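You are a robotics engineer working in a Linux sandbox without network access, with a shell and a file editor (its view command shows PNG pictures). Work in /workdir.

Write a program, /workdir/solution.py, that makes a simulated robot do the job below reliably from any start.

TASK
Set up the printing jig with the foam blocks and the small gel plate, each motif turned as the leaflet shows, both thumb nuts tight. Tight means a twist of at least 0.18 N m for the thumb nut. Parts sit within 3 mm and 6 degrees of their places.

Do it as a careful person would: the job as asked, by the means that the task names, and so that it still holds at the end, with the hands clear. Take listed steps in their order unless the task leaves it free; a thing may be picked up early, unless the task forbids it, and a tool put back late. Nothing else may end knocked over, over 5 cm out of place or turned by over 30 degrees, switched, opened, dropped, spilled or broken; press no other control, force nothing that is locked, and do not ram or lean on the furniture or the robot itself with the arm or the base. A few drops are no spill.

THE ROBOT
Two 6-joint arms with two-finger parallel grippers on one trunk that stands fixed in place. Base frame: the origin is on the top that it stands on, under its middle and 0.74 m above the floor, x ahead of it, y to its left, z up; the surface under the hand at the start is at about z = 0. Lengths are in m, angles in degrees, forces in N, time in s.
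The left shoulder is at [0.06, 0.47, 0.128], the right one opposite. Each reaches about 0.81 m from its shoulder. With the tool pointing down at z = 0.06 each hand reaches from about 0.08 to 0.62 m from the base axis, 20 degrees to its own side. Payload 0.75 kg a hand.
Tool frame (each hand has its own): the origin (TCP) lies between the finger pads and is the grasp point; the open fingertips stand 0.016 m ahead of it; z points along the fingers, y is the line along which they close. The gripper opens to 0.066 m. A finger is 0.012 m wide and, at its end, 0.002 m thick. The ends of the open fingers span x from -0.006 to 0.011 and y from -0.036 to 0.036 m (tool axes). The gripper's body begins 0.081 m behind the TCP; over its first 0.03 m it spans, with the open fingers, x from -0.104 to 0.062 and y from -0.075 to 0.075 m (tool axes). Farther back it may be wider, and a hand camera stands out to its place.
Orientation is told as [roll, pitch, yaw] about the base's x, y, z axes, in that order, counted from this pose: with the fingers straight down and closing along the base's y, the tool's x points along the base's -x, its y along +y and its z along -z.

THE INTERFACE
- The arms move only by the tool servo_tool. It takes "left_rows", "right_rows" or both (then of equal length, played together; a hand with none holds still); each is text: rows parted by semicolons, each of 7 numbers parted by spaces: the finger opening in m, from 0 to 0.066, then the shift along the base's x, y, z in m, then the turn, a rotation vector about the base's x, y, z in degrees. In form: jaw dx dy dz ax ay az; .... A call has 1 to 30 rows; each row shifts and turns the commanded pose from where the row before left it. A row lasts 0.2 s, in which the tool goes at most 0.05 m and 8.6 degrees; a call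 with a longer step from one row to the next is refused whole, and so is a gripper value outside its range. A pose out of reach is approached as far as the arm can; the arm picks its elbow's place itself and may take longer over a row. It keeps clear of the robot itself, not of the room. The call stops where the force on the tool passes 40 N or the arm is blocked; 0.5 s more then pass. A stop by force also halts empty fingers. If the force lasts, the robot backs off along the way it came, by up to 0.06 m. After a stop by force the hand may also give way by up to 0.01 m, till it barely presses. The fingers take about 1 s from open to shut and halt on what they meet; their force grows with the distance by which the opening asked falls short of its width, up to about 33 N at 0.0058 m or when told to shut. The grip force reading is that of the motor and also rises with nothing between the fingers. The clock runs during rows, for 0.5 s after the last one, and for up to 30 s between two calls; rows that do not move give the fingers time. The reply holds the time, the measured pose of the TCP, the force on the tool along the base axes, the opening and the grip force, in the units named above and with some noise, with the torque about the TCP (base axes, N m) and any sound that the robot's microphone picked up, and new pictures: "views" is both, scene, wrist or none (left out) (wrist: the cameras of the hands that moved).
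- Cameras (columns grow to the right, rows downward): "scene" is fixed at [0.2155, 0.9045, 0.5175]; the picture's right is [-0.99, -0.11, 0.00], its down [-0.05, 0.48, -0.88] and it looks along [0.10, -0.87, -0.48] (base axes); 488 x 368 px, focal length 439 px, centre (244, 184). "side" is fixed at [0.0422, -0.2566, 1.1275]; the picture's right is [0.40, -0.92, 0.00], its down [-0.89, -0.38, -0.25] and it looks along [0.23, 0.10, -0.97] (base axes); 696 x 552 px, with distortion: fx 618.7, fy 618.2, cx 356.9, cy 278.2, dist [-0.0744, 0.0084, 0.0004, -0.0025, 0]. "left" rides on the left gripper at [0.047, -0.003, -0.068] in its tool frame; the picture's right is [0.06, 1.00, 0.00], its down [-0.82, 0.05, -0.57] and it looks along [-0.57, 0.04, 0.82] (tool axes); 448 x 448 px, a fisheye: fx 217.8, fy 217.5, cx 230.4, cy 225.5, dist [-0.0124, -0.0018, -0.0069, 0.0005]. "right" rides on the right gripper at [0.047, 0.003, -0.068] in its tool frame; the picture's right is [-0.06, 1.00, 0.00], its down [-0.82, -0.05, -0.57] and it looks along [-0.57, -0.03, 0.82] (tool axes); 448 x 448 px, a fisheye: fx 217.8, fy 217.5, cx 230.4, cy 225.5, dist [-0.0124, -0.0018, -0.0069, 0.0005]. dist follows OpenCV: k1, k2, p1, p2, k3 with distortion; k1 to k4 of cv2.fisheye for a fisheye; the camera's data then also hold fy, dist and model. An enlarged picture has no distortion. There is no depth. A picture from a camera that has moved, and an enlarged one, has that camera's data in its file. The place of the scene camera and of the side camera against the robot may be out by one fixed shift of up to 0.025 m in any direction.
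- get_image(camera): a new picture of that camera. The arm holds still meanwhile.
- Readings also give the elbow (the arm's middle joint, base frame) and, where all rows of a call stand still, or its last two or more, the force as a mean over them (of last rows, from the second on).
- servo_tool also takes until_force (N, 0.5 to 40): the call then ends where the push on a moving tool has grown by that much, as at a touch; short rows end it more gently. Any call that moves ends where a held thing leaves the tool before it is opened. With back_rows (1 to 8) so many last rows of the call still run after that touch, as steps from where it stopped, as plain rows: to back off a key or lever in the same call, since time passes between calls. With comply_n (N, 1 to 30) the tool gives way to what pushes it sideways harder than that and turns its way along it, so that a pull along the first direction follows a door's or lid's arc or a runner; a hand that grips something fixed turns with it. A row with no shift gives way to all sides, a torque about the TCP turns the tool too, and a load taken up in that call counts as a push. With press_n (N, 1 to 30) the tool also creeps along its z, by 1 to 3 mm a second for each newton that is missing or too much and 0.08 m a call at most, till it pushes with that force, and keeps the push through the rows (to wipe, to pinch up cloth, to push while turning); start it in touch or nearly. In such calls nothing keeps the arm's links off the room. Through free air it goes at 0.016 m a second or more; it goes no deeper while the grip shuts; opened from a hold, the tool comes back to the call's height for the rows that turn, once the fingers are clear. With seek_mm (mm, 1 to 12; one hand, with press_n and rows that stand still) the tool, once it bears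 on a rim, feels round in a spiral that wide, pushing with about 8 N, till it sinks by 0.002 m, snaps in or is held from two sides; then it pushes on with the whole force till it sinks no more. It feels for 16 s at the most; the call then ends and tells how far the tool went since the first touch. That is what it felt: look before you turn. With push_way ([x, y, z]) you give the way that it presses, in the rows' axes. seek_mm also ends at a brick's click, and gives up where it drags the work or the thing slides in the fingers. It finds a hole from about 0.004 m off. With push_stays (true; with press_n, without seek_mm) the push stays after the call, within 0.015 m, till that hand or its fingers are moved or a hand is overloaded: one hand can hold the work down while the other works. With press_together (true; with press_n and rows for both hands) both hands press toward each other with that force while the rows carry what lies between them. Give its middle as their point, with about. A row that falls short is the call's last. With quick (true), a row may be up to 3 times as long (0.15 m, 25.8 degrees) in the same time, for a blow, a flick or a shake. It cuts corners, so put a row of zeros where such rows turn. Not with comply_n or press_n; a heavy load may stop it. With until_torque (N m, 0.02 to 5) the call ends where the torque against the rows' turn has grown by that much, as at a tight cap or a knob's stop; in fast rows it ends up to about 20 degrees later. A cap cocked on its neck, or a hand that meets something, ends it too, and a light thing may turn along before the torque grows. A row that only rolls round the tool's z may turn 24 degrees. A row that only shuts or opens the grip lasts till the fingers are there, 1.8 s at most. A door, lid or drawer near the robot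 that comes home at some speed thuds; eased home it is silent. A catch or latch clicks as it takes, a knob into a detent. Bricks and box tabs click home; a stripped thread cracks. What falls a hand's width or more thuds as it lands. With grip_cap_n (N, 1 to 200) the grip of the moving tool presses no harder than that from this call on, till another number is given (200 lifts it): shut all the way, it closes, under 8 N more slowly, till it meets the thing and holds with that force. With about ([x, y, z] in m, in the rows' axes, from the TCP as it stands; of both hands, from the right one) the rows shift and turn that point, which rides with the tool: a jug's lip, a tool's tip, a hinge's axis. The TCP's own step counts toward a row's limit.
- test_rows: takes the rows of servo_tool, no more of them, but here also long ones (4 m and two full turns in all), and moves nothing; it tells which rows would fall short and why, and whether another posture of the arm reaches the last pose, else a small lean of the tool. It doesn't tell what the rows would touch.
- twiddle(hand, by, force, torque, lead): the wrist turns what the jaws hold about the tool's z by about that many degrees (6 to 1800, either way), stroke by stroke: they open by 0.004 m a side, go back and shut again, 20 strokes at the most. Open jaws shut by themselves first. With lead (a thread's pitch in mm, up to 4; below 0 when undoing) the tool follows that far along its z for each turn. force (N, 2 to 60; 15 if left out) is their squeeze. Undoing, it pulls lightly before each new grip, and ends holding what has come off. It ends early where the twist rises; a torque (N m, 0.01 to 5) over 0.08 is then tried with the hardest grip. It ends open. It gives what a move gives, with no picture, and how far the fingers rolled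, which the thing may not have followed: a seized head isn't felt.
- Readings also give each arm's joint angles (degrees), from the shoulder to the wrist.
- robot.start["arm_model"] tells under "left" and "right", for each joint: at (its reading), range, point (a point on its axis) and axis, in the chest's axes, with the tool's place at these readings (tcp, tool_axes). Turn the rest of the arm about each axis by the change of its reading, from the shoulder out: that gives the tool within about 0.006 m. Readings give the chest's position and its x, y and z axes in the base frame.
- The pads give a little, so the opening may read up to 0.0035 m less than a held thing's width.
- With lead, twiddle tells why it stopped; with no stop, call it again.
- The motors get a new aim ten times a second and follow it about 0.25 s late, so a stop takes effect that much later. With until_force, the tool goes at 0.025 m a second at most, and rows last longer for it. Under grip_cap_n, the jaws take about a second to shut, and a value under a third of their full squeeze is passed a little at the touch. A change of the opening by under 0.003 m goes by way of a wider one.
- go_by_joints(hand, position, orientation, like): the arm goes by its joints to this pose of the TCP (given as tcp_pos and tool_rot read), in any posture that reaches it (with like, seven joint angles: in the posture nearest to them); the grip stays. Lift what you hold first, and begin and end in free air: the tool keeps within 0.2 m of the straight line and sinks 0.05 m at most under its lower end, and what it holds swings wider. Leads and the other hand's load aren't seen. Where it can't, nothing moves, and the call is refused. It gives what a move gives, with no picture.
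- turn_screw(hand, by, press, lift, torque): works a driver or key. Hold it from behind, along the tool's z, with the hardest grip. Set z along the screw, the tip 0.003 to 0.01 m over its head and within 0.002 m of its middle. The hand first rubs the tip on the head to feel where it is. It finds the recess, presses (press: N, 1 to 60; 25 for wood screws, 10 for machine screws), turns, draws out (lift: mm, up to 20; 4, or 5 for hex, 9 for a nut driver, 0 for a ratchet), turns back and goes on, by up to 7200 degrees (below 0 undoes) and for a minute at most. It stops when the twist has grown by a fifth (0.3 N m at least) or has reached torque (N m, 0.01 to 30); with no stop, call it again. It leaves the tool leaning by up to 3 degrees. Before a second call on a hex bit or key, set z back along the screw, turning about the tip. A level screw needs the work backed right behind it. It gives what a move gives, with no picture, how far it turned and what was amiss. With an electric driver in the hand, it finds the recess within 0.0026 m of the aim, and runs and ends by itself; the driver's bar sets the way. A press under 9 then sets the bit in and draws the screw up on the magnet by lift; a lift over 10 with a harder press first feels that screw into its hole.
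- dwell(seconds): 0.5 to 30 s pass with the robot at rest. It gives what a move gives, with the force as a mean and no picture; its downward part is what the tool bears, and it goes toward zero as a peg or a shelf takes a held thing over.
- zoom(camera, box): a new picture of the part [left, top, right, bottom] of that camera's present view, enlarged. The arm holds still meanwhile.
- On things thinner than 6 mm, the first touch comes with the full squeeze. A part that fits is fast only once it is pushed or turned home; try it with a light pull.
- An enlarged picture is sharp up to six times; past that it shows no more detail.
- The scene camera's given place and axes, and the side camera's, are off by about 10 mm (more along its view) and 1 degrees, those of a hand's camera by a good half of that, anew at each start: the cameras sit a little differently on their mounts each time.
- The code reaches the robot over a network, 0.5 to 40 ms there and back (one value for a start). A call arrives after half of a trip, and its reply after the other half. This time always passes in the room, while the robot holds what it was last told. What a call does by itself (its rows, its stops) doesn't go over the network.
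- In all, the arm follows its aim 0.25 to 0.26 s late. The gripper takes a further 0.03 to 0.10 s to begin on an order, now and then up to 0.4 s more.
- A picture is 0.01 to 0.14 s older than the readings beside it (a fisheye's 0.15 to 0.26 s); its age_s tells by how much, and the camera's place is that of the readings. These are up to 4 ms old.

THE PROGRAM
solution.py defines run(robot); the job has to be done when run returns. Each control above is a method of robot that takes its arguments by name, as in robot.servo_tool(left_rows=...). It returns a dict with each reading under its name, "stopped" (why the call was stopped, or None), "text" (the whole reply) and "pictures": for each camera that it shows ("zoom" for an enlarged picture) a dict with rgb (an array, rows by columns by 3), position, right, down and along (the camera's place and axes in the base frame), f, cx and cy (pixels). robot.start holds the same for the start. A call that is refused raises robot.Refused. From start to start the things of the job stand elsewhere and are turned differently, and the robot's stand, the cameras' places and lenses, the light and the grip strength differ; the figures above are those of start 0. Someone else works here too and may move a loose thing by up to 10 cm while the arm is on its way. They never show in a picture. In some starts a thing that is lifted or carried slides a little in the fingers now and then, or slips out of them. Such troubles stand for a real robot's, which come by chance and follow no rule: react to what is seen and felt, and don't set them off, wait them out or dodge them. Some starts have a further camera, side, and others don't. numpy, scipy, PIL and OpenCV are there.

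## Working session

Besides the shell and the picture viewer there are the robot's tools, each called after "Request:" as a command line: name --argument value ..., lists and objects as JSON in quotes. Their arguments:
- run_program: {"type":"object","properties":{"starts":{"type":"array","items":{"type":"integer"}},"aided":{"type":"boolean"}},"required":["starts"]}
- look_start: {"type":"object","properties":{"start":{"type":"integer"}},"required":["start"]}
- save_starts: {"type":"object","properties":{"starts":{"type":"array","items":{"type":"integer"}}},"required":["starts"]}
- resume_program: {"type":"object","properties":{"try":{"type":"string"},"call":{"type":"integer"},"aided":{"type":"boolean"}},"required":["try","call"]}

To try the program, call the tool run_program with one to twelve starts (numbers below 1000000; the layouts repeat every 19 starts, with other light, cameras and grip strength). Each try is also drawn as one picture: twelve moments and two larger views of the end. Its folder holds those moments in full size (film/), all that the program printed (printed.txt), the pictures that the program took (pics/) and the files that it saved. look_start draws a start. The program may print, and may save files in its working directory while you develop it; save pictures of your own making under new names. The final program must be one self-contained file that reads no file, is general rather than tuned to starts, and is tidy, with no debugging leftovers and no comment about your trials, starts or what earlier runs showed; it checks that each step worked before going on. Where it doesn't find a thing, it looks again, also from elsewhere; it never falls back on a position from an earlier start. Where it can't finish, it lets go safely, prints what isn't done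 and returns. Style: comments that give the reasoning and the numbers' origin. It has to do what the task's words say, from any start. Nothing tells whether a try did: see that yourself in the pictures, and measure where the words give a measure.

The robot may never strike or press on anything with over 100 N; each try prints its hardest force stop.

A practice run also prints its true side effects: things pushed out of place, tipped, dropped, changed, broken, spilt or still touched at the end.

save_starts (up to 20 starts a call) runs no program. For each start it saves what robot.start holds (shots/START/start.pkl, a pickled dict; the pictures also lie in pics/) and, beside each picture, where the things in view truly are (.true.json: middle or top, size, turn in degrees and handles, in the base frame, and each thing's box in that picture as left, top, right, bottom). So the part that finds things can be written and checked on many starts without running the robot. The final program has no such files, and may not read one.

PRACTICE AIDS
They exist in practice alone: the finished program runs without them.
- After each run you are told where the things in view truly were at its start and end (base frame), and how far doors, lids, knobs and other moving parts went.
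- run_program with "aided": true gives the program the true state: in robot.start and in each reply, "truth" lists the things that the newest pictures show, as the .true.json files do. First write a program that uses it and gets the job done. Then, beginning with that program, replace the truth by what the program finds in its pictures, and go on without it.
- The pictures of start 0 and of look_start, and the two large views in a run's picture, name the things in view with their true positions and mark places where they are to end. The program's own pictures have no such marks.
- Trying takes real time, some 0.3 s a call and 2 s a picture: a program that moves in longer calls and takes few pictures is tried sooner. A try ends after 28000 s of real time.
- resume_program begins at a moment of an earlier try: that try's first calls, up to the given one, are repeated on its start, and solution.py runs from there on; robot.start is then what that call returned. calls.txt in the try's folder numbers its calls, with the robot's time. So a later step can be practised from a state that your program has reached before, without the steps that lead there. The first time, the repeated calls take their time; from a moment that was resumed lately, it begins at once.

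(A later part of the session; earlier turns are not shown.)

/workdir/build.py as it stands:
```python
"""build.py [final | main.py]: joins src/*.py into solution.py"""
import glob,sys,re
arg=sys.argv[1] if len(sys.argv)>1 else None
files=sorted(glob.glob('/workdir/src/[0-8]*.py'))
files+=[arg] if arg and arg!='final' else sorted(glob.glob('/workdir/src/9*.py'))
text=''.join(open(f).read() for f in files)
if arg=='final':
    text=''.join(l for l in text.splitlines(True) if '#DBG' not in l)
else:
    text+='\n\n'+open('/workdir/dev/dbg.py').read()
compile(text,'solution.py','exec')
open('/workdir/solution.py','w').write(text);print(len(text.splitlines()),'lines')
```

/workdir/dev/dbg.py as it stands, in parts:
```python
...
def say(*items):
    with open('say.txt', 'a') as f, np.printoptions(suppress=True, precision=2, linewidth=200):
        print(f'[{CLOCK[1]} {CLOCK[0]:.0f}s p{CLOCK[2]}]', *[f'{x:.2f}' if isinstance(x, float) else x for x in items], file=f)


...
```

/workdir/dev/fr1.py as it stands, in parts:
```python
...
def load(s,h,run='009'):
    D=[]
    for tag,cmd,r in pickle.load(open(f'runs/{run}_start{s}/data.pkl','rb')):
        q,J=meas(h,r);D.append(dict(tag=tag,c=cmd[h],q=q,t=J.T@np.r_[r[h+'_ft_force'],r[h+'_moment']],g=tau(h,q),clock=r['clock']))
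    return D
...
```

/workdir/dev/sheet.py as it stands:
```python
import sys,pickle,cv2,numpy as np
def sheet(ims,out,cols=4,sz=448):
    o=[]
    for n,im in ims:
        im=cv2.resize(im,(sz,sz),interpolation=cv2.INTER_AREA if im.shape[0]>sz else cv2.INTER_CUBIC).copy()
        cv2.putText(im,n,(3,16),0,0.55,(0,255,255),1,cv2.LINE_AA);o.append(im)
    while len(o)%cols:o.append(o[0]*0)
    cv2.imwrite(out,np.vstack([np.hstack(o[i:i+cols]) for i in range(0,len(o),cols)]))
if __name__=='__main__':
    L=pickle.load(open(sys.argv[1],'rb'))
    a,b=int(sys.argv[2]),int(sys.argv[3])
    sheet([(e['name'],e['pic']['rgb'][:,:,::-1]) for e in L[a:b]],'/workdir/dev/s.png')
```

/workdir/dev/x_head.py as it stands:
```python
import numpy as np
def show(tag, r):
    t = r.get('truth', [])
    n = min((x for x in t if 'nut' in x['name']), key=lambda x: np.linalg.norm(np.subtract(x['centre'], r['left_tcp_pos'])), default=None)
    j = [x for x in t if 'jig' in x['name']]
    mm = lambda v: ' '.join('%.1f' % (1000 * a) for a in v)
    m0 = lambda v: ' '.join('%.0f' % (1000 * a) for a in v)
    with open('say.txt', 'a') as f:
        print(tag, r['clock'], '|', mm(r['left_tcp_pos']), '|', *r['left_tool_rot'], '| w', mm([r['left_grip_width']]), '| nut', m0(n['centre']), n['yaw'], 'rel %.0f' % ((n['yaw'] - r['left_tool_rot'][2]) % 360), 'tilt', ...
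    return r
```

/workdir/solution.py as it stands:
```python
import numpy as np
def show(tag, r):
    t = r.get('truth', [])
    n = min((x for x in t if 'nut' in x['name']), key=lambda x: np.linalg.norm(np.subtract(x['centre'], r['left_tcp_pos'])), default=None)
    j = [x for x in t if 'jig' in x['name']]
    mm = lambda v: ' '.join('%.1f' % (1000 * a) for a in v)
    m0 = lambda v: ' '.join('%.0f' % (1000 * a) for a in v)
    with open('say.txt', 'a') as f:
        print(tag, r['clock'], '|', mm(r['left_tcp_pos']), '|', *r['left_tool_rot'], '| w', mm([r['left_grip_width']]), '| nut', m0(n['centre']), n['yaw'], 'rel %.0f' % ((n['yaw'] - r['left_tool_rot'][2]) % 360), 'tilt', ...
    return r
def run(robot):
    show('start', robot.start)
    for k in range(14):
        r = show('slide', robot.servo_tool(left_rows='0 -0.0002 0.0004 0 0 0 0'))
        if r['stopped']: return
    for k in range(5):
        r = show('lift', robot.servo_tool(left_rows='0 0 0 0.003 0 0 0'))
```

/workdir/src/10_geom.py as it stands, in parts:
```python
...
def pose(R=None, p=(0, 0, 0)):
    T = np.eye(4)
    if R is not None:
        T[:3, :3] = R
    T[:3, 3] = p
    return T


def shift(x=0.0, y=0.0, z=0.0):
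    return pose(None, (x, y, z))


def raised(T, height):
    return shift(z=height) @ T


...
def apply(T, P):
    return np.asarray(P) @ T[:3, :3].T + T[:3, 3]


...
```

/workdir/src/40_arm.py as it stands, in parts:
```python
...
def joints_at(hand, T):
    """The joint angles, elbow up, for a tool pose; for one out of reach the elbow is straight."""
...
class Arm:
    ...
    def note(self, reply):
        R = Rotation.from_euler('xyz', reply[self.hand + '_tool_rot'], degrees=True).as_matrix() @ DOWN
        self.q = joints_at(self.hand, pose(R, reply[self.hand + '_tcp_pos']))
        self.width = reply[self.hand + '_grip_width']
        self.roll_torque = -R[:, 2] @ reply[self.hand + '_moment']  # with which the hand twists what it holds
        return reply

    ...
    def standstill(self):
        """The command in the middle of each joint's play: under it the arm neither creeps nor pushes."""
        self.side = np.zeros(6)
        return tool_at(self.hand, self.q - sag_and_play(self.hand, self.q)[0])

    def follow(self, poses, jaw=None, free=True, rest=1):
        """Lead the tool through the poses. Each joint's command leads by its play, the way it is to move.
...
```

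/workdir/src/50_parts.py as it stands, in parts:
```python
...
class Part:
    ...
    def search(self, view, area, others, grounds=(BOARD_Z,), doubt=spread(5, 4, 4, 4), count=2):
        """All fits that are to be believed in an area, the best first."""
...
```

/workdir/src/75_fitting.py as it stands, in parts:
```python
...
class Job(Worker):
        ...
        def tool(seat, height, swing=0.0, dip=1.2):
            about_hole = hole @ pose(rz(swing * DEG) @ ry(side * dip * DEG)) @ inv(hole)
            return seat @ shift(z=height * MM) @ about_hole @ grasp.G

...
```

```bash
cd /workdir && { echo; echo; cat dev/x_head.py; cat <<'EOF'
def bare_arm(robot, hand):
    a = Arm.__new__(Arm)
    a.robot, a.hand, a.offsets, a.jaw = robot, hand, np.zeros(6), 0.0
    a.note(robot.start)
    a.command, a.unsure = a.standstill(), True
    return a

class Last:
    def __init__(self, robot):
        self.robot, self.start, self.reply = robot, robot.start, robot.start
    def servo_tool(self, **kw):
        self.reply = self.robot.servo_tool(**kw)
        return self.reply

def held_nut(r):
    return min((x for x in r['truth'] if 'nut' in x['name']), key=lambda x: np.linalg.norm(np.subtract(x['centre'], r['left_tcp_pos'])))
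EOF
} > dev/x_base.py
cat dev/x_base.py > dev/main_touch.py; cat >> dev/main_touch.py <<'EOF'

def run(robot):
    robot = Last(robot)
    arm = bare_arm(robot, 'left')
    R0 = arm.tool[:3, :3]
    rng = np.random.RandomState(1)
    arm.go(raised(arm.tool, 12 * MM), pace=4 * MM)
    arm.go(raised(arm.tool, 2 * MM), pace=4 * MM)
    for k in range(50):
        n = held_nut(robot.reply)
        jig = [x for x in robot.reply['truth'] if 'jig' in x['name']][0]
        stud = np.array([0.386, 0.080, 0.0545])
        r, a = rng.uniform(1.5, 4.5), rng.uniform(0, 2 * np.pi)
        off = np.array([r * np.cos(a), r * np.sin(a), 0]) * MM
        local = apply(inv(arm.tool), n['centre'])
        over = pose(R0, stud + off - R0 @ local)
        say('TRIAL', k, off / MM)
        arm.go(raised(over, 5 * MM), over, pace=6 * MM)
        show('  over', robot.reply)
        arm.go(raised(over, -7.5 * MM), pace=3 * MM, free=False)
        show('  down', robot.reply)
        about = shift(*apply(over, local))
        def T(a, dz):
            return raised(about @ pose(rz(a * DEG)) @ inv(about) @ over, dz * MM)
        arm.follow([T(-a, -7.5) for a in (8, 16, 24)], free=False, rest=0)
        show('  turn', robot.reply)
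        if held_nut(robot.reply)['centre'][2] < 0.0515:
            arm.follow([T(a, 0) for a in range(-16, 25, 8)], free=False)
        arm.go(T(0, 6), pace=4 * MM)
        show('  lift', robot.reply)
        if arm.width < 0.018 or held_nut(robot.reply)['centre'][2] < 0.054:
            break
EOF
python3 build.py dev/main_touch.py
```

```text
2195 lines
```

Request:
resume_program --try "047_start127" --call 417 --aided true

```text
start 127: the program ran to its end; ended at 1085 s after 214 calls; force stops 0; side effects: pj nut0 is still touched; picture: runs/052_start127/film.png
truly, at the start (base frame, m): printing jig middle [0.314, 0.002, 0.025], turned -90.0 degrees; pink heart block middle [0.31, 0.34, 0.017], turned 97.0 degrees; green tree block middle [0.228, 0.259, 0.017], turned 53.0 degrees; yellow house block middle [0.338, 0.262, 0.017], turned -175.0 degrees; blue fish block middle [0.172, 0.141, 0.017], turned 90.0 degrees; purple moon block middle [0.164, 0.06, 0.017], turned -68.0 degrees; orange boat block middle [0.195, 0.367, 0.017], turned -176.0 degrees; black lock bar middle [0.457, 0.463, 0.016], turned -168.0 degrees; small gel plate middle [0.304, 0.496, 0.015], turned -22.0 degrees; red paper frame middle [0.201, -0.273, 0.023], turned -145.0 degrees; thumb nut middle [0.43, -0.434, 0.014], turned -152.0 degrees; thumb nut middle [0.466, -0.341, 0.014], turned -90.0 degrees; white work board middle [0.423, 0.002, 0.007], turned -90.0 degrees; leaflet middle [0.572, 0.002, 0.139], turned -90.0 degrees
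truly, at the end (base frame, m): printing jig middle [0.312, 0.002, 0.025], turned -90.0 degrees; pink heart block middle [0.341, 0.06, 0.029], turned -90.0 degrees; green tree block middle [0.341, 0.02, 0.029], turned -90.0 degrees; yellow house block middle [0.302, 0.06, 0.029], turned -90.0 degrees; blue fish block middle [0.302, 0.02, 0.029], turned -90.0 degrees; purple moon block middle [0.262, 0.06, 0.029], turned -90.0 degrees; orange boat block middle [0.262, 0.021, 0.029], turned -90.0 degrees; black lock bar middle [0.302, 0.088, 0.028], turned 90.0 degrees; small gel plate middle [0.301, -0.057, 0.029], turned 90.0 degrees; red paper frame middle [0.312, 0.003, 0.041], turned -90.0 degrees; thumb nut middle [0.383, 0.079, 0.061], turned -43.0 degrees; thumb nut middle [0.383, -0.078, 0.044], turned 84.0 degrees; white work board middle [0.423, 0.002, 0.007], turned -90.0 degrees; leaflet middle [0.572, 0.002, 0.139], turned -90.0 degrees
```

```bash
cd /workdir && f=$(ls -d runs/*_start127 | tail -1)/say.txt; grep -c TRIAL $f; python3 - $f <<'EOF'
import sys,re
out=''
for l in open(sys.argv[1]):
    if 'TRIAL' in l: out+='\n'+l.split('TRIAL')[1].strip()[:18]
    elif '| nut' in l:
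        p=l.split('| nut')[1].split(); out+=' |%s %d %d %s r%s t%s'%(l.split()[0][0],int(p[0])-386,int(p[1])-80,p[2],p[5],p[7])+(' STOP' if 'STOP' in l else '')
    else: out+=' '+l.strip()[:80]
print(out)
EOF
```

```text
50

0 [-0.51 -2.7   0. |o -1 -3 53 r210 t3 |d -1 -3 51 r214 t6 |t -1 -5 52 r214 t6 |l -1 -1 58 r214 t7
1 [-0.48  1.42  0. |o -1 1 52 r214 t7 |d 0 1 52 r214 t7 |t 0 0 50 r215 t0 |l 0 0 62 r216 t0
2 [1.62 1.06 0.  ] |o 1 1 54 r215 t0 |d 2 0 52 r216 t0 |t 3 -1 52 r215 t2 |l 1 1 60 r215 t0
3 [-1.16  1.7   0. |o -1 2 53 r215 t0 |d 0 0 50 r216 t0 |t 0 0 50 r217 t0 |l 1 1 62 r217 t0
4 [-2.61 -0.65  0. |o -2 0 55 r216 t0 |d -1 1 50 r217 t0 |t -1 1 50 r217 t0 |l -1 0 62 r216 t0
5 [-1.09 -2.53  0. |o 0 -2 55 r216 t0 |d 1 -3 52 r217 t0 |t 0 -5 52 r216 t2 |l -2 -3 60 r217 t0
6 [ 1.52 -1.46  0. |o 3 -1 55 r216 t0 |d 3 -2 52 r216 t0 |t 3 -4 52 r217 t2 |l 1 -2 60 r216 t0
7 [-0.76 -1.39  0. |o -1 -2 53 r217 t0 |d 0 -3 52 r217 t0 |t -1 -3 52 r216 t2 |l -2 -2 60 r216 t0
8 [-2.57 -0.99  0. |o -3 0 54 r217 t1 |d -1 1 50 r216 t0 |t -1 1 50 r217 t0 |l -2 -1 64 r216 t1
9 [0.62 1.82 0.  ] |o 3 3 55 r216 t0 |d 3 3 52 r216 t1 |t 3 0 52 r216 t3 |l 1 2 59 r216 t0
10 [ 3.82 -0.77  0 |o 4 -1 56 r216 t0 |d 5 -1 52 r216 t1 |t 4 -3 52 r217 t3 |l 3 0 60 r216 t0
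11 [-0.87 -2.28  0 |o -1 -3 56 r216 t0 |d 0 -4 52 r217 t1 |t 0 -5 52 r216 t3 |l -1 -2 59 r217 t0
12 [ 3.26 -2.54  0 |o 4 -2 54 r216 t0 |d 4 -3 52 r216 t1 |t 5 -5 51 r216 t3 |l 5 -3 61 r216 t0
13 [1.7  0.43 0.   |o 3 1 55 r217 t1 |d 3 1 52 r216 t1 |t 3 -1 52 r216 t3 |l 1 1 60 r217 t0
14 [ 1.45 -1.39  0 |o 1 -1 55 r216 t0 |d 2 -2 52 r216 t1 |t 2 -4 52 r217 t3 |l 1 -1 60 r216 t0
15 [-1.58  0.85  0 |o -1 1 53 r216 t1 |d -1 1 50 r216 t0 |t -1 1 50 r217 t0 |l -1 1 62 r217 t0
16 [-4.28 -0.9   0 |o -2 -1 55 r216 t0 |d -2 -2 52 r216 t1 |t -3 -3 52 r216 t3 |l -4 -1 59 r217 t0
17 [-1.43  3.28  0 |o 0 4 55 r217 t1 |d 0 4 52 r217 t1 |t -1 1 52 r217 t3 |l -2 3 60 r216 t1
18 [ 1.8  -3.07  0 |o 3 -2 55 r217 t1 |d 3 -3 52 r216 t1 |t 3 -5 52 r217 t3 |l 2 -3 59 r217 t1
19 [ 0.   -1.55  0 |o 0 0 54 r216 t1 |d 1 -1 52 r216 t1 |t 0 -4 52 r217 t3 |l -2 -2 61 r216 t1
20 [-0.05 -4.47  0 |o -1 -3 52 r216 t1 |d 1 -5 52 r216 t1 |t 0 -7 52 r216 t3 |l -1 -5 60 r217 t1
21 [ 0.57 -2.27  0 |o 1 -2 55 r216 t1 |d 2 -3 52 r216 t1 |t 2 -5 52 r216 t3 |l 0 -3 61 r217 t1
22 [-1.71  0.58  0 |o -1 0 55 r217 t1 |d -1 1 50 r217 t0 |t -1 1 50 r217 t0 |l 0 1 63 r217 t0
23 [-1.14  4.07  0 |o -2 4 53 r217 t0 |d -1 4 52 r216 t0 |t -1 1 50 r218 t0 |l 1 3 60 r217 t1
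24 [1.62 1.72 0.   |o 1 2 55 r217 t1 |d 2 1 52 r217 t1 |t 2 -1 52 r217 t3 |l 0 2 59 r217 t1
25 [-0.67 -1.4   0 |o 1 -2 55 r217 t1 |d 1 -2 52 r217 t1 |t 0 -4 52 r217 t3 |l -2 -1 60 r217 t1
26 [-0.21  2.12  0 |o 0 2 53 r216 t1 |d 1 1 52 r216 t1 |t 1 -1 52 r217 t3 |l -1 1 60 r217 t1
27 [2.81 0.98 0.   |o 4 2 55 r216 t1 |d 4 2 52 r217 t1 |t 4 -1 52 r216 t3 |l 2 2 60 r217 t1
28 [1.95 2.57 0.   |o 2 2 55 r217 t1 |d 3 1 52 r217 t1 |t 3 0 52 r218 t3 |l 2 3 60 r217 t1
29 [-1.01 -3.11  0 |o -1 -3 56 r217 t1 |d 0 -4 52 r216 t2 |t 0 -5 52 r217 t3 |l -1 -2 60 r217 t1
30 [-1.55  0.93  0 |o 0 0 55 r216 t1 |d -1 1 50 r217 t0 |t -1 1 50 r217 t0 |l 0 0 62 r217 t0
31 [-3.07  1.84  0 |o -3 3 53 r217 t0 |d -1 1 50 r217 t0 |t -1 1 50 r218 t0 |l -2 1 62 r217 t0
32 [-1.61 -0.37  0 |o -1 -1 54 r217 t0 |d -1 -1 52 r217 t0 |t -1 -3 52 r217 t2 |l -1 1 60 r217 t0
33 [-3.48 -0.33  0 |o -4 -1 56 r217 t0 |d -3 -2 52 r217 t0 |t -4 -3 52 r217 t2 |l -3 0 60 r217 t1
34 [-3.71 -2.24  0 |o -2 -2 55 r217 t0 |d -2 -2 52 r217 t1 |t -3 -4 52 r217 t2 |l -4 -3 60 r217 t1
35 [2.73 3.2  0.   |o 3 4 55 r216 t1 |d 4 3 52 r217 t1 |t 4 1 52 r218 t2 |l 1 2 60 r217 t1
36 [ 0.68 -1.79  0 |o 0 0 54 r217 t1 |d 2 -2 52 r217 t1 |t 2 -4 52 r217 t2 |l 0 -1 60 r217 t1
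37 [1.37 2.32 0.   |o 3 4 52 r217 t1 |d 4 2 52 r217 t1 |t 3 -1 52 r217 t2 |l 2 2 62 r217 t1
38 [-2.47  3.5   0 |o -2 2 57 r216 t1 |d -2 1 50 r216 t0 |t -2 1 50 r217 t0 |l -1 3 63 r217 t0
39 [-0.56 -3.71  0 |o 0 -4 54 r216 t0 |d 1 -5 52 r216 t1 |t -1 -7 49 r218 t2 |l 2 -4 58 r217 t3
40 [-2.96 -2.91  0 |o -2 -3 54 r217 t4 |d -2 -3 52 r217 t4 |t -3 -5 52 r218 t4 |l -4 -3 59 r217 t4
41 [-2.18  3.05  0 |o -1 4 56 r217 t4 |d -1 3 52 r217 t4 |t -1 1 52 r217 t4 |l -4 2 60 r217 t4
42 [ 1.83 -1.41  0 |o 2 0 54 r217 t4 |d 3 -1 52 r217 t4 |t 3 -4 52 r217 t4 |l 1 -2 60 r217 t4
43 [ 2.72 -0.61  0 |o 5 1 54 r216 t4 |d 5 0 52 r217 t4 |t 4 -3 52 r217 t4 |l 2 0 61 r217 t4
44 [-2.52 -2.42  0 |o -2 -4 54 r217 t4 |d -1 -4 52 r217 t4 |t -3 -6 52 r217 t4 |l -3 -3 60 r216 t4
45 [ 1.75 -0.58  0 |o 3 0 56 r216 t4 |d 3 -1 52 r217 t4 |t 2 -3 52 r217 t4 |l 1 -1 60 r217 t4
46 [-2.51 -1.35  0 |o -3 -1 53 r217 t4 |d -3 -1 52 r217 t4 |t -3 -4 52 r217 t5 |l -3 -2 60 r217 t5
47 [0.22 2.72 0.   |o 1 5 53 r217 t6 |d 2 3 52 r217 t5 |t 3 0 52 r218 t5 |l 1 2 62 r217 t5
48 [-3.77 -1.88  0 |o -4 -3 55 r217 t5 |d -4 -3 52 r218 t5 |t -4 -5 52 r218 t5 |l -4 -2 60 r217 t5
49 [-1.12 -1.01  0 |o 0 -1 56 r217 t5 |d 0 -1 52 r217 t5 |t 0 -3 52 r218 t5 |l -3 -1 61 r217 t5
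```

```bash
cd /workdir && cat dev/x_base.py > dev/main_touch.py; cat >> dev/main_touch.py <<'EOF'

class Dummy:
    def __init__(self, start): self.start = start
    def servo_tool(self, **kw): return self.start

def run(robot):
    robot = Last(robot)
    arm = bare_arm(robot, 'left')
    R0 = arm.tool[:3, :3]
    n = held_nut(robot.reply)
    local = apply(inv(arm.tool), n['centre'])
    over = pose(R0, np.array([0.3865, 0.0795, 0.0545]) - R0 @ local)
    arm.robot = Dummy(robot.start)
    arm.q = joints_at('left', over)
    arm.go(raised(over, -7.5 * MM), pace=3 * MM, free=False)
    arm.robot = robot
    about = shift(*apply(over, local))
    def T(a, dz):
        return raised(about @ pose(rz(a * DEG)) @ inv(about) @ over, dz * MM)
    show('  start', robot.reply)
    for k in range(3):
        arm.follow([T(-a - 24 * k, -7.5) for a in (8, 16, 24)], free=False, rest=0)
        show('  turn', robot.reply)
EOF
sed -i "s/        self.reply = self.robot.servo_tool(\*\*kw)/        say(kw); self.reply = self.robot.servo_tool(**kw)/" dev/main_touch.py
python3 build.py dev/main_touch.py
```

```text
2186 lines
```

Request:
resume_program --try "047_start127" --call 417 --aided true

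```text
start 127: the program ran to its end; ended at 773 s after 3 calls; force stops 0; side effects: pj nut0 is still touched; picture: runs/053_start127/film.png
truly, at the start (base frame, m): printing jig middle [0.314, 0.002, 0.025], turned -90.0 degrees; pink heart block middle [0.31, 0.34, 0.017], turned 97.0 degrees; green tree block middle [0.228, 0.259, 0.017], turned 53.0 degrees; yellow house block middle [0.338, 0.262, 0.017], turned -175.0 degrees; blue fish block middle [0.172, 0.141, 0.017], turned 90.0 degrees; purple moon block middle [0.164, 0.06, 0.017], turned -68.0 degrees; orange boat block middle [0.195, 0.367, 0.017], turned -176.0 degrees; black lock bar middle [0.457, 0.463, 0.016], turned -168.0 degrees; small gel plate middle [0.304, 0.496, 0.015], turned -22.0 degrees; red paper frame middle [0.201, -0.273, 0.023], turned -145.0 degrees; thumb nut middle [0.43, -0.434, 0.014], turned -152.0 degrees; thumb nut middle [0.466, -0.341, 0.014], turned -90.0 degrees; white work board middle [0.423, 0.002, 0.007], turned -90.0 degrees; leaflet middle [0.572, 0.002, 0.139], turned -90.0 degrees
truly, at the end (base frame, m): printing jig middle [0.313, 0.001, 0.025], turned -91.0 degrees; pink heart block middle [0.343, 0.058, 0.029], turned -91.0 degrees; green tree block middle [0.343, 0.019, 0.029], turned -91.0 degrees; yellow house block middle [0.304, 0.059, 0.029], turned -91.0 degrees; blue fish block middle [0.303, 0.019, 0.029], turned -91.0 degrees; purple moon block middle [0.264, 0.06, 0.029], turned -91.0 degrees; orange boat block middle [0.263, 0.02, 0.029], turned -91.0 degrees; black lock bar middle [0.304, 0.087, 0.028], turned 89.0 degrees; small gel plate middle [0.301, -0.057, 0.029], turned 89.0 degrees; red paper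 frame middle [0.313, 0.002, 0.041], turned -91.0 degrees; thumb nut middle [0.386, 0.076, 0.055], turned -120.0 degrees; thumb nut middle [0.384, -0.08, 0.044], turned 83.0 degrees; white work board middle [0.423, 0.002, 0.007], turned -90.0 degrees; leaflet middle [0.572, 0.002, 0.139], turned -90.0 degrees
```

```bash
cd /workdir && cut -c1-260 $(ls -d runs/*_start127 | tail -1)/say.txt; grep -n -A8 'stud 12 0.66' runs/031_start56/say.txt | cut -c1-100 | head -3; python3 - <<'EOF'
import pickle, numpy as np
from scipy.spatial.transform import Rotation
np.set_printoptions(precision=1,suppress=True)
import glob
for f in glob.glob('/workdir/runs/031_start56/log.pkl'):
    with open(f,'rb') as h:
        while True:
            try: e=pickle.load(h)
            except EOFError: break
            if e[0]=='rows' and 422<=e[1]<=430: print(e[1],e[2],e[4],e[5][:3,3]*1e3,e[6][:3,3]*1e3,e[7],str(e[8])[:20])
EOF
```

```text
  start 769.4 | 389.4 79.3 64.8 | -5.6 -5.3 100.4 | w 23.5 | nut 388 78 54 -49.0 rel 211 tilt 3 45 63 | jig 313 1 25 
[0 0s p0] {'left_rows': '0.00000 -0.00026 -0.00151 0.00716 -0.52803 -0.55930 -4.40727; 0.00000 -0.00026 -0.00151 0.00716 -0.52803 -0.55930 -4.40727; 0.00000 0.00017 -0.00025 -0.00006 0.20428 -0.22912 -7.99928; 0.00000 0.00047 0.00001 -0.00006 0.20425 -0.22935 
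  turn 770.7 | 388.5 78.2 65.8 | -5.7 -5.2 76.4 | w 23.5 | nut 386 76 55 -73.0 rel 211 tilt 4 46 63 | jig 313 1 25 
[0 0s p0] {'left_rows': '0.00000 0.00333 0.00247 -0.00009 0.14943 -0.16487 -7.46883; 0.00000 -0.00021 -0.00048 -0.00009 0.12529 -0.15480 -7.96223; 0.00000 0.00002 -0.00030 -0.00004 0.18517 -0.24583 -7.99451'}
  turn 771.8 | 388.6 77.7 65.5 | -5.7 -5.1 52.6 | w 23.5 | nut 385 76 55 -96.0 rel 211 tilt 5 45 64 | jig 313 1 25 
[0 0s p0] {'left_rows': '0.00000 -0.00002 -0.00030 -0.00003 0.18536 -0.24654 -7.99331; 0.00000 -0.00006 -0.00029 -0.00002 0.18573 -0.24726 -7.99197; 0.00000 -0.00009 -0.00028 -0.00001 0.18628 -0.24792 -7.99057'}
  turn 772.9 | 389.6 77.6 65.7 | -5.7 -5.2 28.8 | w 23.5 | nut 386 76 55 -120.0 rel 211 tilt 7 45 65 | jig 313 1 25 
182:[422 800s p68] stud 12 0.66 [-0.07 -0.52 -0.  ]
183-[423 802s p68]   settle [ 0.32 -0.27  2.75]
184-[424 802s p68]   settle [-0.45  0.97 -1.29]
```

```bash
cd /workdir && cat dev/x_base.py > dev/main_touch.py; cat >> dev/main_touch.py <<'EOF'

def run(robot):
    robot = Last(robot)
    arm = bare_arm(robot, 'left')
    R0 = arm.tool[:3, :3]
    arm.go(raised(arm.tool, 14 * MM), pace=4 * MM)
    arm.go(raised(arm.tool, 2 * MM), pace=4 * MM)
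    for x, y, z in ((0, -22, -5), (0, -22, -7), (-1.5, 2.5, 2), (-1.5, 2.5, 2), (1.5, -2, 2), (1.5, -2, 3), (1.5, -2, 4)):
        local = apply(inv(arm.tool), held_nut(robot.reply)['centre'])
        over = pose(R0, np.array([0.386 + x * MM, 0.080 + y * MM, 0.0545 + z * MM]) - R0 @ local)
        arm.go(raised(over, 10 * MM), over, pace=6 * MM)
        show('  over', robot.reply)
        arm.go(raised(over, -7.5 * MM), pace=3 * MM, free=False)
        show('  down', robot.reply)
        arm.go(raised(over, 12 * MM), pace=4 * MM)
EOF
python3 build.py dev/main_touch.py
```

```text
2178 lines
```

Request:
resume_program --try "047_start127" --call 417 --aided true

```text
start 127: the program ran to its end; ended at 808 s after 23 calls; force stops 0; side effects: pj nut0 is still touched; picture: runs/054_start127/film.png
truly, at the start (base frame, m): printing jig middle [0.314, 0.002, 0.025], turned -90.0 degrees; pink heart block middle [0.31, 0.34, 0.017], turned 97.0 degrees; green tree block middle [0.228, 0.259, 0.017], turned 53.0 degrees; yellow house block middle [0.338, 0.262, 0.017], turned -175.0 degrees; blue fish block middle [0.172, 0.141, 0.017], turned 90.0 degrees; purple moon block middle [0.164, 0.06, 0.017], turned -68.0 degrees; orange boat block middle [0.195, 0.367, 0.017], turned -176.0 degrees; black lock bar middle [0.457, 0.463, 0.016], turned -168.0 degrees; small gel plate middle [0.304, 0.496, 0.015], turned -22.0 degrees; red paper frame middle [0.201, -0.273, 0.023], turned -145.0 degrees; thumb nut middle [0.43, -0.434, 0.014], turned -152.0 degrees; thumb nut middle [0.466, -0.341, 0.014], turned -90.0 degrees; white work board middle [0.423, 0.002, 0.007], turned -90.0 degrees; leaflet middle [0.572, 0.002, 0.139], turned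 -90.0 degrees
truly, at the end (base frame, m): printing jig middle [0.312, 0.002, 0.025], turned -90.0 degrees; pink heart block middle [0.342, 0.059, 0.029], turned -90.0 degrees; green tree block middle [0.342, 0.02, 0.029], turned -90.0 degrees; yellow house block middle [0.302, 0.06, 0.029], turned -90.0 degrees; blue fish block middle [0.302, 0.02, 0.029], turned -90.0 degrees; purple moon block middle [0.263, 0.06, 0.029], turned -91.0 degrees; orange boat block middle [0.262, 0.021, 0.029], turned -91.0 degrees; black lock bar middle [0.303, 0.087, 0.028], turned 89.0 degrees; small gel plate middle [0.301, -0.057, 0.029], turned 89.0 degrees; red paper frame middle [0.313, 0.003, 0.041], turned -90.0 degrees; thumb nut middle [0.387, 0.077, 0.07], turned -41.0 degrees; thumb nut middle [0.383, -0.079, 0.044], turned 84.0 degrees; white work board middle [0.423, 0.002, 0.007], turned -90.0 degrees; leaflet middle [0.572, 0.002, 0.139], turned -90.0 degrees
```

```bash
cd /workdir && cut -c1-260 $(ls -d runs/*_start127 | tail -1)/say.txt
```

```text
  over 774.3 | 386.2 59.2 59.3 | -5.4 -5.2 100.6 | w 24.1 | nut 385 58 48 -34.0 rel 225 tilt 3 39 57 | jig 313 1 25 
  down 775.6 | 386.7 59.2 55.6 | -5.5 -5.3 100.5 | w 24.1 | nut 385 58 44 -34.0 rel 226 tilt 3 35 53 | jig 313 1 25 
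  over 779.1 | 387.6 59.3 58.3 | -5.7 -5.5 100.6 | w 24.1 | nut 386 58 47 -35.0 rel 224 tilt 4 38 56 | jig 313 1 25 
  down 780.4 | 387.8 59.1 55.4 | -5.8 -5.2 100.6 | w 24.1 | nut 386 57 44 -35.0 rel 224 tilt 3 35 53 | jig 313 1 25 
  over 784.7 | 386.4 83.8 67.6 | -5.7 -5.5 100.5 | w 24.1 | nut 385 82 56 -35.0 rel 224 tilt 3 47 65 | jig 313 1 25 
  down 786.2 | 387.1 83.6 63.4 | -5.8 -5.3 100.7 | w 24.1 | nut 385 82 52 -35.0 rel 224 tilt 3 43 61 | jig 313 1 25 
  over 789.6 | 386.3 82.6 67.7 | -5.4 -5.3 100.2 | w 24.1 | nut 385 81 56 -35.0 rel 225 tilt 3 48 65 | jig 313 1 25 
  down 791.2 | 387.1 82.5 61.4 | -5.5 -5.4 100.4 | w 24.0 | nut 386 80 50 -41.0 rel 219 tilt 0 42 58 | jig 313 1 25 
  over 794.6 | 389.0 80.2 67.6 | -5.5 -5.4 100.1 | w 24.0 | nut 387 78 56 -41.0 rel 219 tilt 0 48 64 | jig 312 2 25 
  down 795.9 | 389.6 79.3 63.5 | -5.6 -5.2 100.0 | w 23.5 | nut 388 77 52 -41.0 rel 219 tilt 1 44 60 | jig 312 2 25 
  over 799.4 | 389.5 80.7 69.0 | -5.6 -5.4 100.5 | w 23.5 | nut 388 78 57 -41.0 rel 218 tilt 0 49 65 | jig 312 2 25 
  down 800.9 | 389.7 80.7 63.3 | -5.6 -5.3 100.6 | w 23.5 | nut 388 78 52 -41.0 rel 218 tilt 0 44 60 | jig 312 2 25 
  over 804.4 | 389.0 79.7 70.0 | -5.7 -5.5 100.2 | w 23.5 | nut 387 77 58 -41.0 rel 219 tilt 0 50 67 | jig 312 2 25 
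  down 805.9 | 389.0 79.3 63.2 | -5.5 -5.3 100.3 | w 23.5 | nut 387 77 52 -41.0 rel 219 tilt 0 44 60 | jig 312 2 25 
```

```bash
cd /workdir && sed -i "s/'| w', mm(\[r\['left_grip_width'\]\]),/'| w', mm([r['left_grip_width']]), r['left_gripper_force'],/" dev/x_base.py && cat dev/x_base.py > dev/main_touch.py; cat >> dev/main_touch.py <<'EOF'

def run(robot):
    real = robot
    robot = Last(robot)
    arm = bare_arm(robot, 'left')
    show('start', robot.reply)
    arm.go(raised(arm.tool, 14 * MM), pace=4 * MM)
    show('up', robot.reply)
    for k in range(4):
        show('dwell', real.dwell(seconds=5))
    T = arm.tool
    for k in range(8):
        arm.go(shift(0, -0.004 * (k + 1), 0) @ T, pace=4 * MM)
        show('move', robot.reply)
    for k in range(8):
        arm.go(shift(0, -0.028, -0.003 * (k + 1)) @ T, pace=4 * MM, free=False)
        show('down', robot.reply)
EOF
python3 build.py dev/main_touch.py; grep -h -E "hold (other )?nut|pull" runs/04[123]_start*/say.txt | awk '{k=($4=="pull")?"pull":"hold"; print k, $NF}' | sort | uniq -c | tr '\n' ';'
```

```text
2180 lines
      1 hold 19.30;      3 hold 23.20;      4 hold 23.30;      3 hold 23.40;     28 hold 23.50;     25 hold 23.60;     15 hold 23.70;      4 hold 23.80;      5 hold 23.90;     12 hold 24.00;     19 hold 24.10;     22 hold 24.20;      9 hold 24.30;     13 hold 24.40;      4 hold 24.50;      2 hold 24.60;      3 hold 24.70;      2 hold 24.80;      1 hold 24.90;      1 pull 22.00;      3 pull 23.20;      2 pull 23.30;      9 pull 23.40;     18 pull 23.50;     13 pull 23.60;     10 pull 23.70;      6 pull 23.80;      3 pull 23.90;      5 pull 24.00;      6 pull 24.10;      2 pull 24.20;      3 pull 24.30;      5 pull 24.40;      1 pull 24.50;      2 pull 24.70;
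```

Request:
resume_program --try "047_start127" --call 417 --aided true

```text
start 127: the program ran to its end; ended at 812 s after 21 calls; force stops 0; side effects: pj nut0 is still touched; picture: runs/055_start127/film.png
truly, at the start (base frame, m): printing jig middle [0.314, 0.002, 0.025], turned -90.0 degrees; pink heart block middle [0.31, 0.34, 0.017], turned 97.0 degrees; green tree block middle [0.228, 0.259, 0.017], turned 53.0 degrees; yellow house block middle [0.338, 0.262, 0.017], turned -175.0 degrees; blue fish block middle [0.172, 0.141, 0.017], turned 90.0 degrees; purple moon block middle [0.164, 0.06, 0.017], turned -68.0 degrees; orange boat block middle [0.195, 0.367, 0.017], turned -176.0 degrees; black lock bar middle [0.457, 0.463, 0.016], turned -168.0 degrees; small gel plate middle [0.304, 0.496, 0.015], turned -22.0 degrees; red paper frame middle [0.201, -0.273, 0.023], turned -145.0 degrees; thumb nut middle [0.43, -0.434, 0.014], turned -152.0 degrees; thumb nut middle [0.466, -0.341, 0.014], turned -90.0 degrees; white work board middle [0.423, 0.002, 0.007], turned -90.0 degrees; leaflet middle [0.572, 0.002, 0.139], turned -90.0 degrees
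truly, at the end (base frame, m): printing jig middle [0.313, 0.001, 0.025], turned -91.0 degrees; pink heart block middle [0.343, 0.058, 0.029], turned -91.0 degrees; green tree block middle [0.343, 0.019, 0.029], turned -91.0 degrees; yellow house block middle [0.304, 0.059, 0.029], turned -91.0 degrees; blue fish block middle [0.303, 0.019, 0.029], turned -91.0 degrees; purple moon block middle [0.264, 0.06, 0.029], turned -91.0 degrees; orange boat block middle [0.263, 0.02, 0.029], turned -91.0 degrees; black lock bar middle [0.304, 0.087, 0.028], turned 89.0 degrees; small gel plate middle [0.301, -0.057, 0.029], turned 89.0 degrees; red paper frame middle [0.313, 0.002, 0.041], turned -91.0 degrees; thumb nut middle [0.386, 0.051, 0.044], turned -48.0 degrees; thumb nut middle [0.384, -0.08, 0.044], turned 83.0 degrees; white work board middle [0.423, 0.002, 0.007], turned -90.0 degrees; leaflet middle [0.572, 0.002, 0.139], turned -90.0 degrees
```

```bash
cd /workdir && cut -c1-260 $(ls -d runs/*_start127 | tail -1)/say.txt | sed 's/| jig.*//'
```

```text
start 769.4 | 389.4 79.3 64.8 | -5.6 -5.3 100.4 | w 23.5 32.6 | nut 388 78 54 -49.0 rel 211 tilt 3 45 63 
up 771.1 | 386.9 82.2 69.2 | -5.0 -6.3 100.6 | w 23.5 32.8 | nut 385 81 58 -49.0 rel 210 tilt 4 49 67 
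dwell 776.6 | 387.3 81.3 71.1 | -5.2 -6.1 100.6 | w 23.5 32.9 | nut 385 80 60 -49.0 rel 210 tilt 4 51 69 
dwell 782.1 | 387.4 80.7 72.7 | -5.3 -5.9 100.6 | w 23.5 32.8 | nut 386 79 62 -49.0 rel 210 tilt 4 52 71 
dwell 787.6 | 387.5 80.3 74.1 | -5.3 -5.7 100.5 | w 23.5 33.4 | nut 386 79 63 -49.0 rel 210 tilt 4 54 72 
dwell 793.1 | 387.6 80.2 75.0 | -5.4 -5.6 100.5 | w 23.5 33.2 | nut 386 79 64 -49.0 rel 210 tilt 4 55 73 
move 794.2 | 385.3 78.3 67.0 | -4.9 -6.5 100.5 | w 23.5 32.7 | nut 383 77 56 -49.0 rel 210 tilt 4 46 65 
move 795.4 | 387.1 74.1 68.2 | -4.9 -6.5 100.5 | w 23.5 33.2 | nut 385 73 57 -49.0 rel 210 tilt 4 48 66 
move 796.5 | 386.3 70.2 68.8 | -4.9 -6.5 100.5 | w 23.5 33.3 | nut 384 69 58 -49.0 rel 210 tilt 4 48 67 
move 797.6 | 386.3 66.2 68.7 | -5.0 -6.3 100.5 | w 23.5 32.6 | nut 384 65 57 -49.0 rel 210 tilt 4 48 67 
move 798.7 | 386.9 61.4 69.0 | -5.0 -6.1 100.8 | w 23.5 32.8 | nut 385 60 58 -48.0 rel 211 tilt 4 49 67 
move 799.9 | 386.6 58.7 69.0 | -4.9 -6.4 100.7 | w 23.5 33.7 | nut 385 57 58 -48.0 rel 211 tilt 4 49 67 
move 801.0 | 387.3 54.5 69.2 | -5.1 -6.1 100.7 | w 23.5 33.7 | nut 386 53 58 -49.0 rel 210 tilt 4 49 67 
move 802.1 | 387.3 50.8 69.4 | -5.1 -6.1 100.7 | w 23.5 33.1 | nut 386 50 58 -49.0 rel 210 tilt 4 49 68 
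down 803.2 | 386.7 53.1 68.2 | -5.2 -5.9 100.7 | w 23.5 32.6 | nut 385 52 57 -48.0 rel 211 tilt 4 48 67 
down 804.4 | 387.4 53.9 63.2 | -5.0 -6.2 100.7 | w 23.5 33.1 | nut 386 53 52 -48.0 rel 211 tilt 4 43 61 
down 805.3 | 387.9 53.5 61.7 | -5.1 -6.1 100.7 | w 23.5 32.9 | nut 386 52 50 -48.0 rel 211 tilt 4 41 60 
down 806.4 | 387.4 54.0 57.6 | -5.0 -6.2 100.6 | w 23.5 33.1 | nut 386 53 47 -48.0 rel 211 tilt 4 37 56 
down 807.5 | 387.6 54.0 55.9 | -5.0 -6.1 100.6 | w 23.5 32.5 | nut 386 52 45 -48.0 rel 211 tilt 4 36 54 
down 808.6 | 387.6 54.0 55.5 | -5.1 -6.1 100.6 | w 23.5 32.7 | nut 386 52 44 -48.0 rel 211 tilt 4 35 54 
down 810.0 | 387.8 53.7 55.4 | -5.1 -6.0 100.7 | w 23.5 33.4 | nut 386 52 44 -48.0 rel 211 tilt 4 35 54 
down 811.6 | 388.2 52.9 55.3 | -5.4 -5.8 100.6 | w 23.5 33.5 | nut 386 51 44 -48.0 rel 211 tilt 4 35 53 
```

```bash
cd /workdir && python3 - <<'EOF'
import glob,re,numpy as np
np.set_printoptions(precision=1,suppress=True)
for f in sorted(glob.glob('runs/0[34][0-9]_start*/say.txt')):
    if int(f[5:8])<31 or int(f[5:8])>44: continue
    L=open(f).read().splitlines(); n=0; out=''; w=None; pend=False
    for l in L:
        if '] grip' in l: n=0; pend=False
        if 'ON STUD' in l: n+=1; pend=True
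        if re.search('hold (other )?nut',l):
            v=[np.array(s.split(),float) for s in re.findall(r'\[([-\d. e+]+)\]',l.split('hold')[1])]
            if pend: out+=' #%d d=%.1f dz=%.1f w %s>%s;'%(n,np.linalg.norm(v[1][:2]),v[1][2],w,l.split()[-1][:4])
            pend=False; w=l.split()[-1][:4]
    if out: print(f[5:-8],out)
EOF
grep -h -E "SETBACK.*nut|STOPPED" runs/0[34][0-9]_start*/say.txt | sed 's/^\[[^]]*\]//' | cut -c1-90 | sed 's/row [0-9]*/row N/' | sort | uniq -c
```

```text
031_start42  #1 d=0.1 dz=0.3 w 24.4>24.4;
031_start47  #1 d=0.2 dz=-1.3 w 23.6>23.6;
031_start55  #1 d=0.1 dz=-2.4 w 23.3>23.3;
033_start59  #1 d=0.4 dz=-0.4 w 24.5>24.5;
033_start62  #1 d=0.0 dz=-0.1 w 23.3>23.3;
033_start63  #1 d=0.1 dz=-0.1 w 23.4>23.5;
033_start64  #1 d=0.3 dz=-0.5 w 24.2>23.9;
034_start65  #1 d=0.3 dz=-0.6 w 23.3>23.3; #2 d=0.1 dz=-0.1 w 23.3>23.3; #3 d=0.5 dz=-1.9 w 23.3>23.3; #1 d=0.2 dz=0.2 w 24.2>24.2; #2 d=0.3 dz=-0.2 w 24.2>24.2; #3 d=0.3 dz=-0.0 w 24.2>24.2; #4 d=0.2 dz=-0.0 w 24.2>24.0; #5 d=0.1 dz=-0.1 w 24.0>24.0; #6 d=0.2 dz=0.2 w 24.0>24.0; #7 d=0.2 dz=-0.1 w 24.0>23.4; #8 d=0.1 dz=0.6 w 23.4>23.4; #1 d=0.1 dz=-0.3 w 23.4>23.4;
034_start66  #1 d=0.4 dz=0.3 w 23.9>23.8; #1 d=0.1 dz=-0.1 w 24.2>24.2;
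034_start67  #1 d=0.2 dz=0.1 w 23.5>23.5;
041_start85  #1 d=1.0 dz=0.1 w 23.7>23.5; #2 d=0.0 dz=0.1 w 23.5>23.5;
042_start101  #1 d=5.8 dz=-0.1 w 24.4>23.4;
042_start102  #1 d=0.3 dz=-0.2 w 24.1>24.1; #2 d=2.5 dz=0.7 w 24.1>23.6; #3 d=3.4 dz=0.3 w 23.6>23.7;
042_start104  #1 d=0.9 dz=0.1 w 23.7>23.5; #2 d=0.3 dz=-0.5 w 23.5>23.5;
042_start94  #1 d=0.0 dz=0.1 w 24.1>24.1; #1 d=0.3 dz=-0.4 w 23.5>23.5; #2 d=0.3 dz=0.3 w 23.5>23.5; #3 d=0.2 dz=-0.7 w 23.5>23.5;
042_start99  #1 d=0.5 dz=-1.5 w 24.2>23.6;
      1  SETBACK no grasp brings the nut to its place
      1  SETBACK no grasp gets at the nut
      5  SETBACK no grasp gets at the other nut
     10  SETBACK no grasp stands the nut up
      4  SETBACK stroke the fingers did not close on the nut
     16  SETBACK stroke the fingers did not close on the other nut
      3  SETBACK the nut does not come down on the frame
      1  SETBACK the other nut does not find its stud
      2  SETBACK the other nut does not stay where it is seen
      1  STOPPED stopped in row N (left hand): the force on the tool passed its limit at 40 N (the
      5  STOPPED stopped in row N (left hand): the held thing left the tool; the commanded pose i
      7  STOPPED stopped in row N (left hand): the held thing left the tool; the commanded pose is
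      2  STOPPED stopped in row N (right hand): the held thing left the tool; the commanded pose 
      3  STOPPED stopped in row N (right hand): the held thing left the tool; the commanded pose i
      2  STOPPED the left arm fell short
```

```bash
cd /workdir && cat dev/x_head.py > solution.py; cat >> solution.py <<'EOF'
def run(robot):
    show('start', robot.start)
    for k in range(2):
        r = show('turn', robot.servo_tool(left_rows='0 -0.0005 0.001 0 0.2 -0.2 -8;0 0 0 0 0.2 -0.2 -8;0 0 0 0 0.2 -0.2 -8'))
        if r['stopped']: return
EOF
python3 - <<'EOF'
import json,numpy as np
for f in ('449_left','457_left'):
    d=json.load(open('/workdir/runs/047_start127/pics/%s.json'%f)); print({k:v for k,v in d.items()})
EOF
head -40 dev/lib.py
```

```text
{'position': [0.1304, 0.0361, 0.1225], 'right': [-0.0092, 0.9994, 0.034], 'down': [0.7771, -0.0143, 0.6292], 'along': [0.6292, 0.0322, -0.7766], 'f': 217.8, 'cx': 230.4, 'cy': 225.5, 'fy': 217.5, 'dist': [-0.0124, -0.0018, -0.0069, 0.0005], 'model': 'fisheye', 'age_s': 0.169}
{'position': [0.3904, 0.0491, 0.1403], 'right': [-0.9723, -0.2227, -0.0701], 'down': [-0.2178, 0.7579, 0.6149], 'along': [-0.0838, 0.6131, -0.7855], 'f': 217.8, 'cx': 230.4, 'cy': 225.5, 'fy': 217.5, 'dist': [-0.0124, -0.0018, -0.0069, 0.0005], 'model': 'fisheye', 'age_s': 0.177}
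import glob,pickle,sys,time,os
def log(*a): pass
for _f in sorted(glob.glob('/workdir/src/[1-8]*.py')): exec(compile(open(_f).read(),_f,'exec'))
np.set_printoptions(suppress=True,precision=2,linewidth=190)
sys.path.insert(0,'/workdir/dev')
from sheet import sheet
TRUTH=pickle.load(open('/workdir/dev/truth.pkl','rb'))
class Fake:
    def __init__(s,start): s.start=start
def start_of(s): return pickle.load(open(f'/workdir/shots/{s}/start.pkl','rb'))
def canvas(v,sc=2,mask=True):
    im=v.rgb[:,:,::-1].copy()
    if mask: im[v.clear==0]=im[v.clear==0]//2+np.uint8([60,0,0])
    return cv2.resize(im,None,fx=sc,fy=sc,interpolation=cv2.INTER_CUBIC)
def draw(im,v,shape,T,col=(0,255,0)):
    sc=im.shape[0]/v.rgb.shape[0]
    P=shape.edges((inv(T)@v.eye)[:3,3])[0]
    for u in v.pixels(apply(T,P)):
        if np.all(np.abs(u)<3000): cv2.circle(im,tuple(int(a) for a in np.round(((u+0.5)*sc-0.5)*8)),6,col,-1,cv2.LINE_AA,3)
    return im
def load(run):
    L=[]
    with open(sorted(glob.glob(f'/workdir/runs/{run}'+('' if 'start' in run else '*')))[0]+'/log.pkl','rb') as f:
        while True:
            try: L.append(pickle.load(f))
            except EOFError: return L
def view_of(e,cal=None):
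    hand,p,q,w,off,mount,white=e[3:10]
    a=Arm.__new__(Arm);a.hand,a.q,a.width,a.offsets,a.mount,a.white=hand,q,w,off,mount,white
    if cal: a.offsets,a.mount=cal
    v=a.view(dict(p,rgb=cv2.imdecode(p['rgb'],1)));v.arm=a;v.call=e[2];return v
def views(run): return [view_of(e) for e in load(run) if e[0]=='picture']
NAMES={'jig':'printing jig','frame':'red paper frame','bar':'black lock bar','gel':'small gel plate','heart':'pink heart block','tree':'green tree block','house':'yellow house block','fish':'blue fish block','moon':'purple moon block','boat':'orange boat block'}
def board_of(s): return np.array(TRUTH[s%19].get('white work board',{}).get('centre',[.423,.002])[:2])
def overlays(run,sc=3):
    """pictures with the fits logged after them"""
    out=[];P=make_parts()
    for e in load(run):
        if e[0]=='picture': v=view_of(e);v.fits=[];out.append(v)
        if e[0]=='stud': out[-1].fits.append(('stud',)+tuple(e[4]))
```

Request:
resume_program --try "047_start127" --call 417 --aided true

```text
start 127: the program ran to its end; ended at 772 s after 2 calls; force stops 0; side effects: pj nut0 is still touched; picture: runs/056_start127/film.png
truly, at the start (base frame, m): printing jig middle [0.314, 0.002, 0.025], turned -90.0 degrees; pink heart block middle [0.31, 0.34, 0.017], turned 97.0 degrees; green tree block middle [0.228, 0.259, 0.017], turned 53.0 degrees; yellow house block middle [0.338, 0.262, 0.017], turned -175.0 degrees; blue fish block middle [0.172, 0.141, 0.017], turned 90.0 degrees; purple moon block middle [0.164, 0.06, 0.017], turned -68.0 degrees; orange boat block middle [0.195, 0.367, 0.017], turned -176.0 degrees; black lock bar middle [0.457, 0.463, 0.016], turned -168.0 degrees; small gel plate middle [0.304,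 0.496, 0.015], turned -22.0 degrees; red paper frame middle [0.201, -0.273, 0.023], turned -145.0 degrees; thumb nut middle [0.43, -0.434, 0.014], turned -152.0 degrees; thumb nut middle [0.466, -0.341, 0.014], turned -90.0 degrees; white work board middle [0.423, 0.002, 0.007], turned -90.0 degrees; leaflet middle [0.572, 0.002, 0.139], turned -90.0 degrees
truly, at the end (base frame, m): printing jig middle [0.313, 0.001, 0.025], turned -91.0 degrees; pink heart block middle [0.343, 0.058, 0.029], turned -91.0 degrees; green tree block middle [0.343, 0.019, 0.029], turned -91.0 degrees; yellow house block middle [0.303, 0.059, 0.029], turned -91.0 degrees; blue fish block middle [0.303, 0.019, 0.029], turned -91.0 degrees; purple moon block middle [0.264, 0.06, 0.029], turned -91.0 degrees; orange boat block middle [0.263, 0.02, 0.029], turned -91.0 degrees; black lock bar middle [0.304, 0.087, 0.028], turned 89.0 degrees; small gel plate middle [0.301, -0.057, 0.029], turned 89.0 degrees; red paper frame middle [0.313, 0.002, 0.041], turned -91.0 degrees; thumb nut middle [0.386, 0.08, 0.05], turned -89.0 degrees; thumb nut middle [0.384, -0.08, 0.044], turned 84.0 degrees; white work board middle [0.423, 0.002, 0.007], turned -90.0 degrees; leaflet middle [0.572, 0.002, 0.139], turned -90.0 degrees
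```

```bash
cd /workdir && cut -c1-260 $(ls -d runs/*_start127 | tail -1)/say.txt
```

```text
start 769.4 | 389.4 79.3 64.8 | -5.6 -5.3 100.4 | w 23.5 | nut 388 78 54 -49.0 rel 211 tilt 3 45 63 | jig 313 1 25 
turn 770.5 | 388.0 79.6 61.9 | -5.4 -5.7 77.4 | w 23.6 | nut 386 80 50 -63.0 rel 220 tilt 0 42 58 | jig 313 1 25 
turn 771.6 | 387.5 79.5 61.2 | -5.9 -6.3 53.0 | w 24.0 | nut 386 80 50 -89.0 rel 218 tilt 0 42 58 | jig 313 1 25 
```

```bash
cd /workdir/runs/047_start126 && ls pics/*.png | sed 's/pics\///; s/.png//; s/_left/L/; s/_right/R/' | tr '\n' ' ' | cut -c1-1500; python3 - <<'EOF'
import cv2, numpy as np, glob, os
fs=[f for f in sorted(glob.glob('/workdir/runs/047_start126/pics/*.png')) if 60<int(os.path.basename(f)[:3])]
fs=fs[:40]
ims=[]
for f in fs:
    i=cv2.resize(cv2.imread(f)[0:340,54:394],(195,195),interpolation=cv2.INTER_AREA); cv2.putText(i,os.path.basename(f)[:5],(2,12),0,0.45,(0,255,255)); ims.append(i)
cv2.imwrite('/workdir/dev/s.png',np.vstack([np.hstack(ims[i:i+8]) for i in range(0,40,8)]))
EOF
```

```text
000L 000R 000_scene 000_side 004L 006L 009L 012L 014L 017L 020L 022L 025L 027L 030L 032L 036R 039R 041R 044R 047R 049R 052R 054R 057R 059R 063R 067L 073L 081L 084L 090L 097L 100L 106L 113L 116L 123L 134L 140L 146L 154L 157L 162L 170L 173L 179L 185L 188L 196L 199L 201L 204L 208L 210L 212L 216L 218L 220L 222L 224L 226L 228L 230L 235R 237R 239R 241R 243R 245R 249L 251L 253L 255L 257L 259L 261L 266R 268R 270R 272R 277L 279L 281L 284L 286L 288L 291L 293L 295L 297L 299L 303R 305R 308R 310R 312R 314R 317L 319L 321L 323L 325L 327L 330L 334R 336R 338R 340R 345L 350L 360L 370R 375R 387R 389R 400R 402R 414R 426R 430R 436R 442L 447L 474L 498L 522L 548L 571L 595L 618L 622R 630R 632R 634R 636R 638R 640R 642R 644R 666L 691L 715L 739L 763L 790L 813L 815L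 821R 835R 
```

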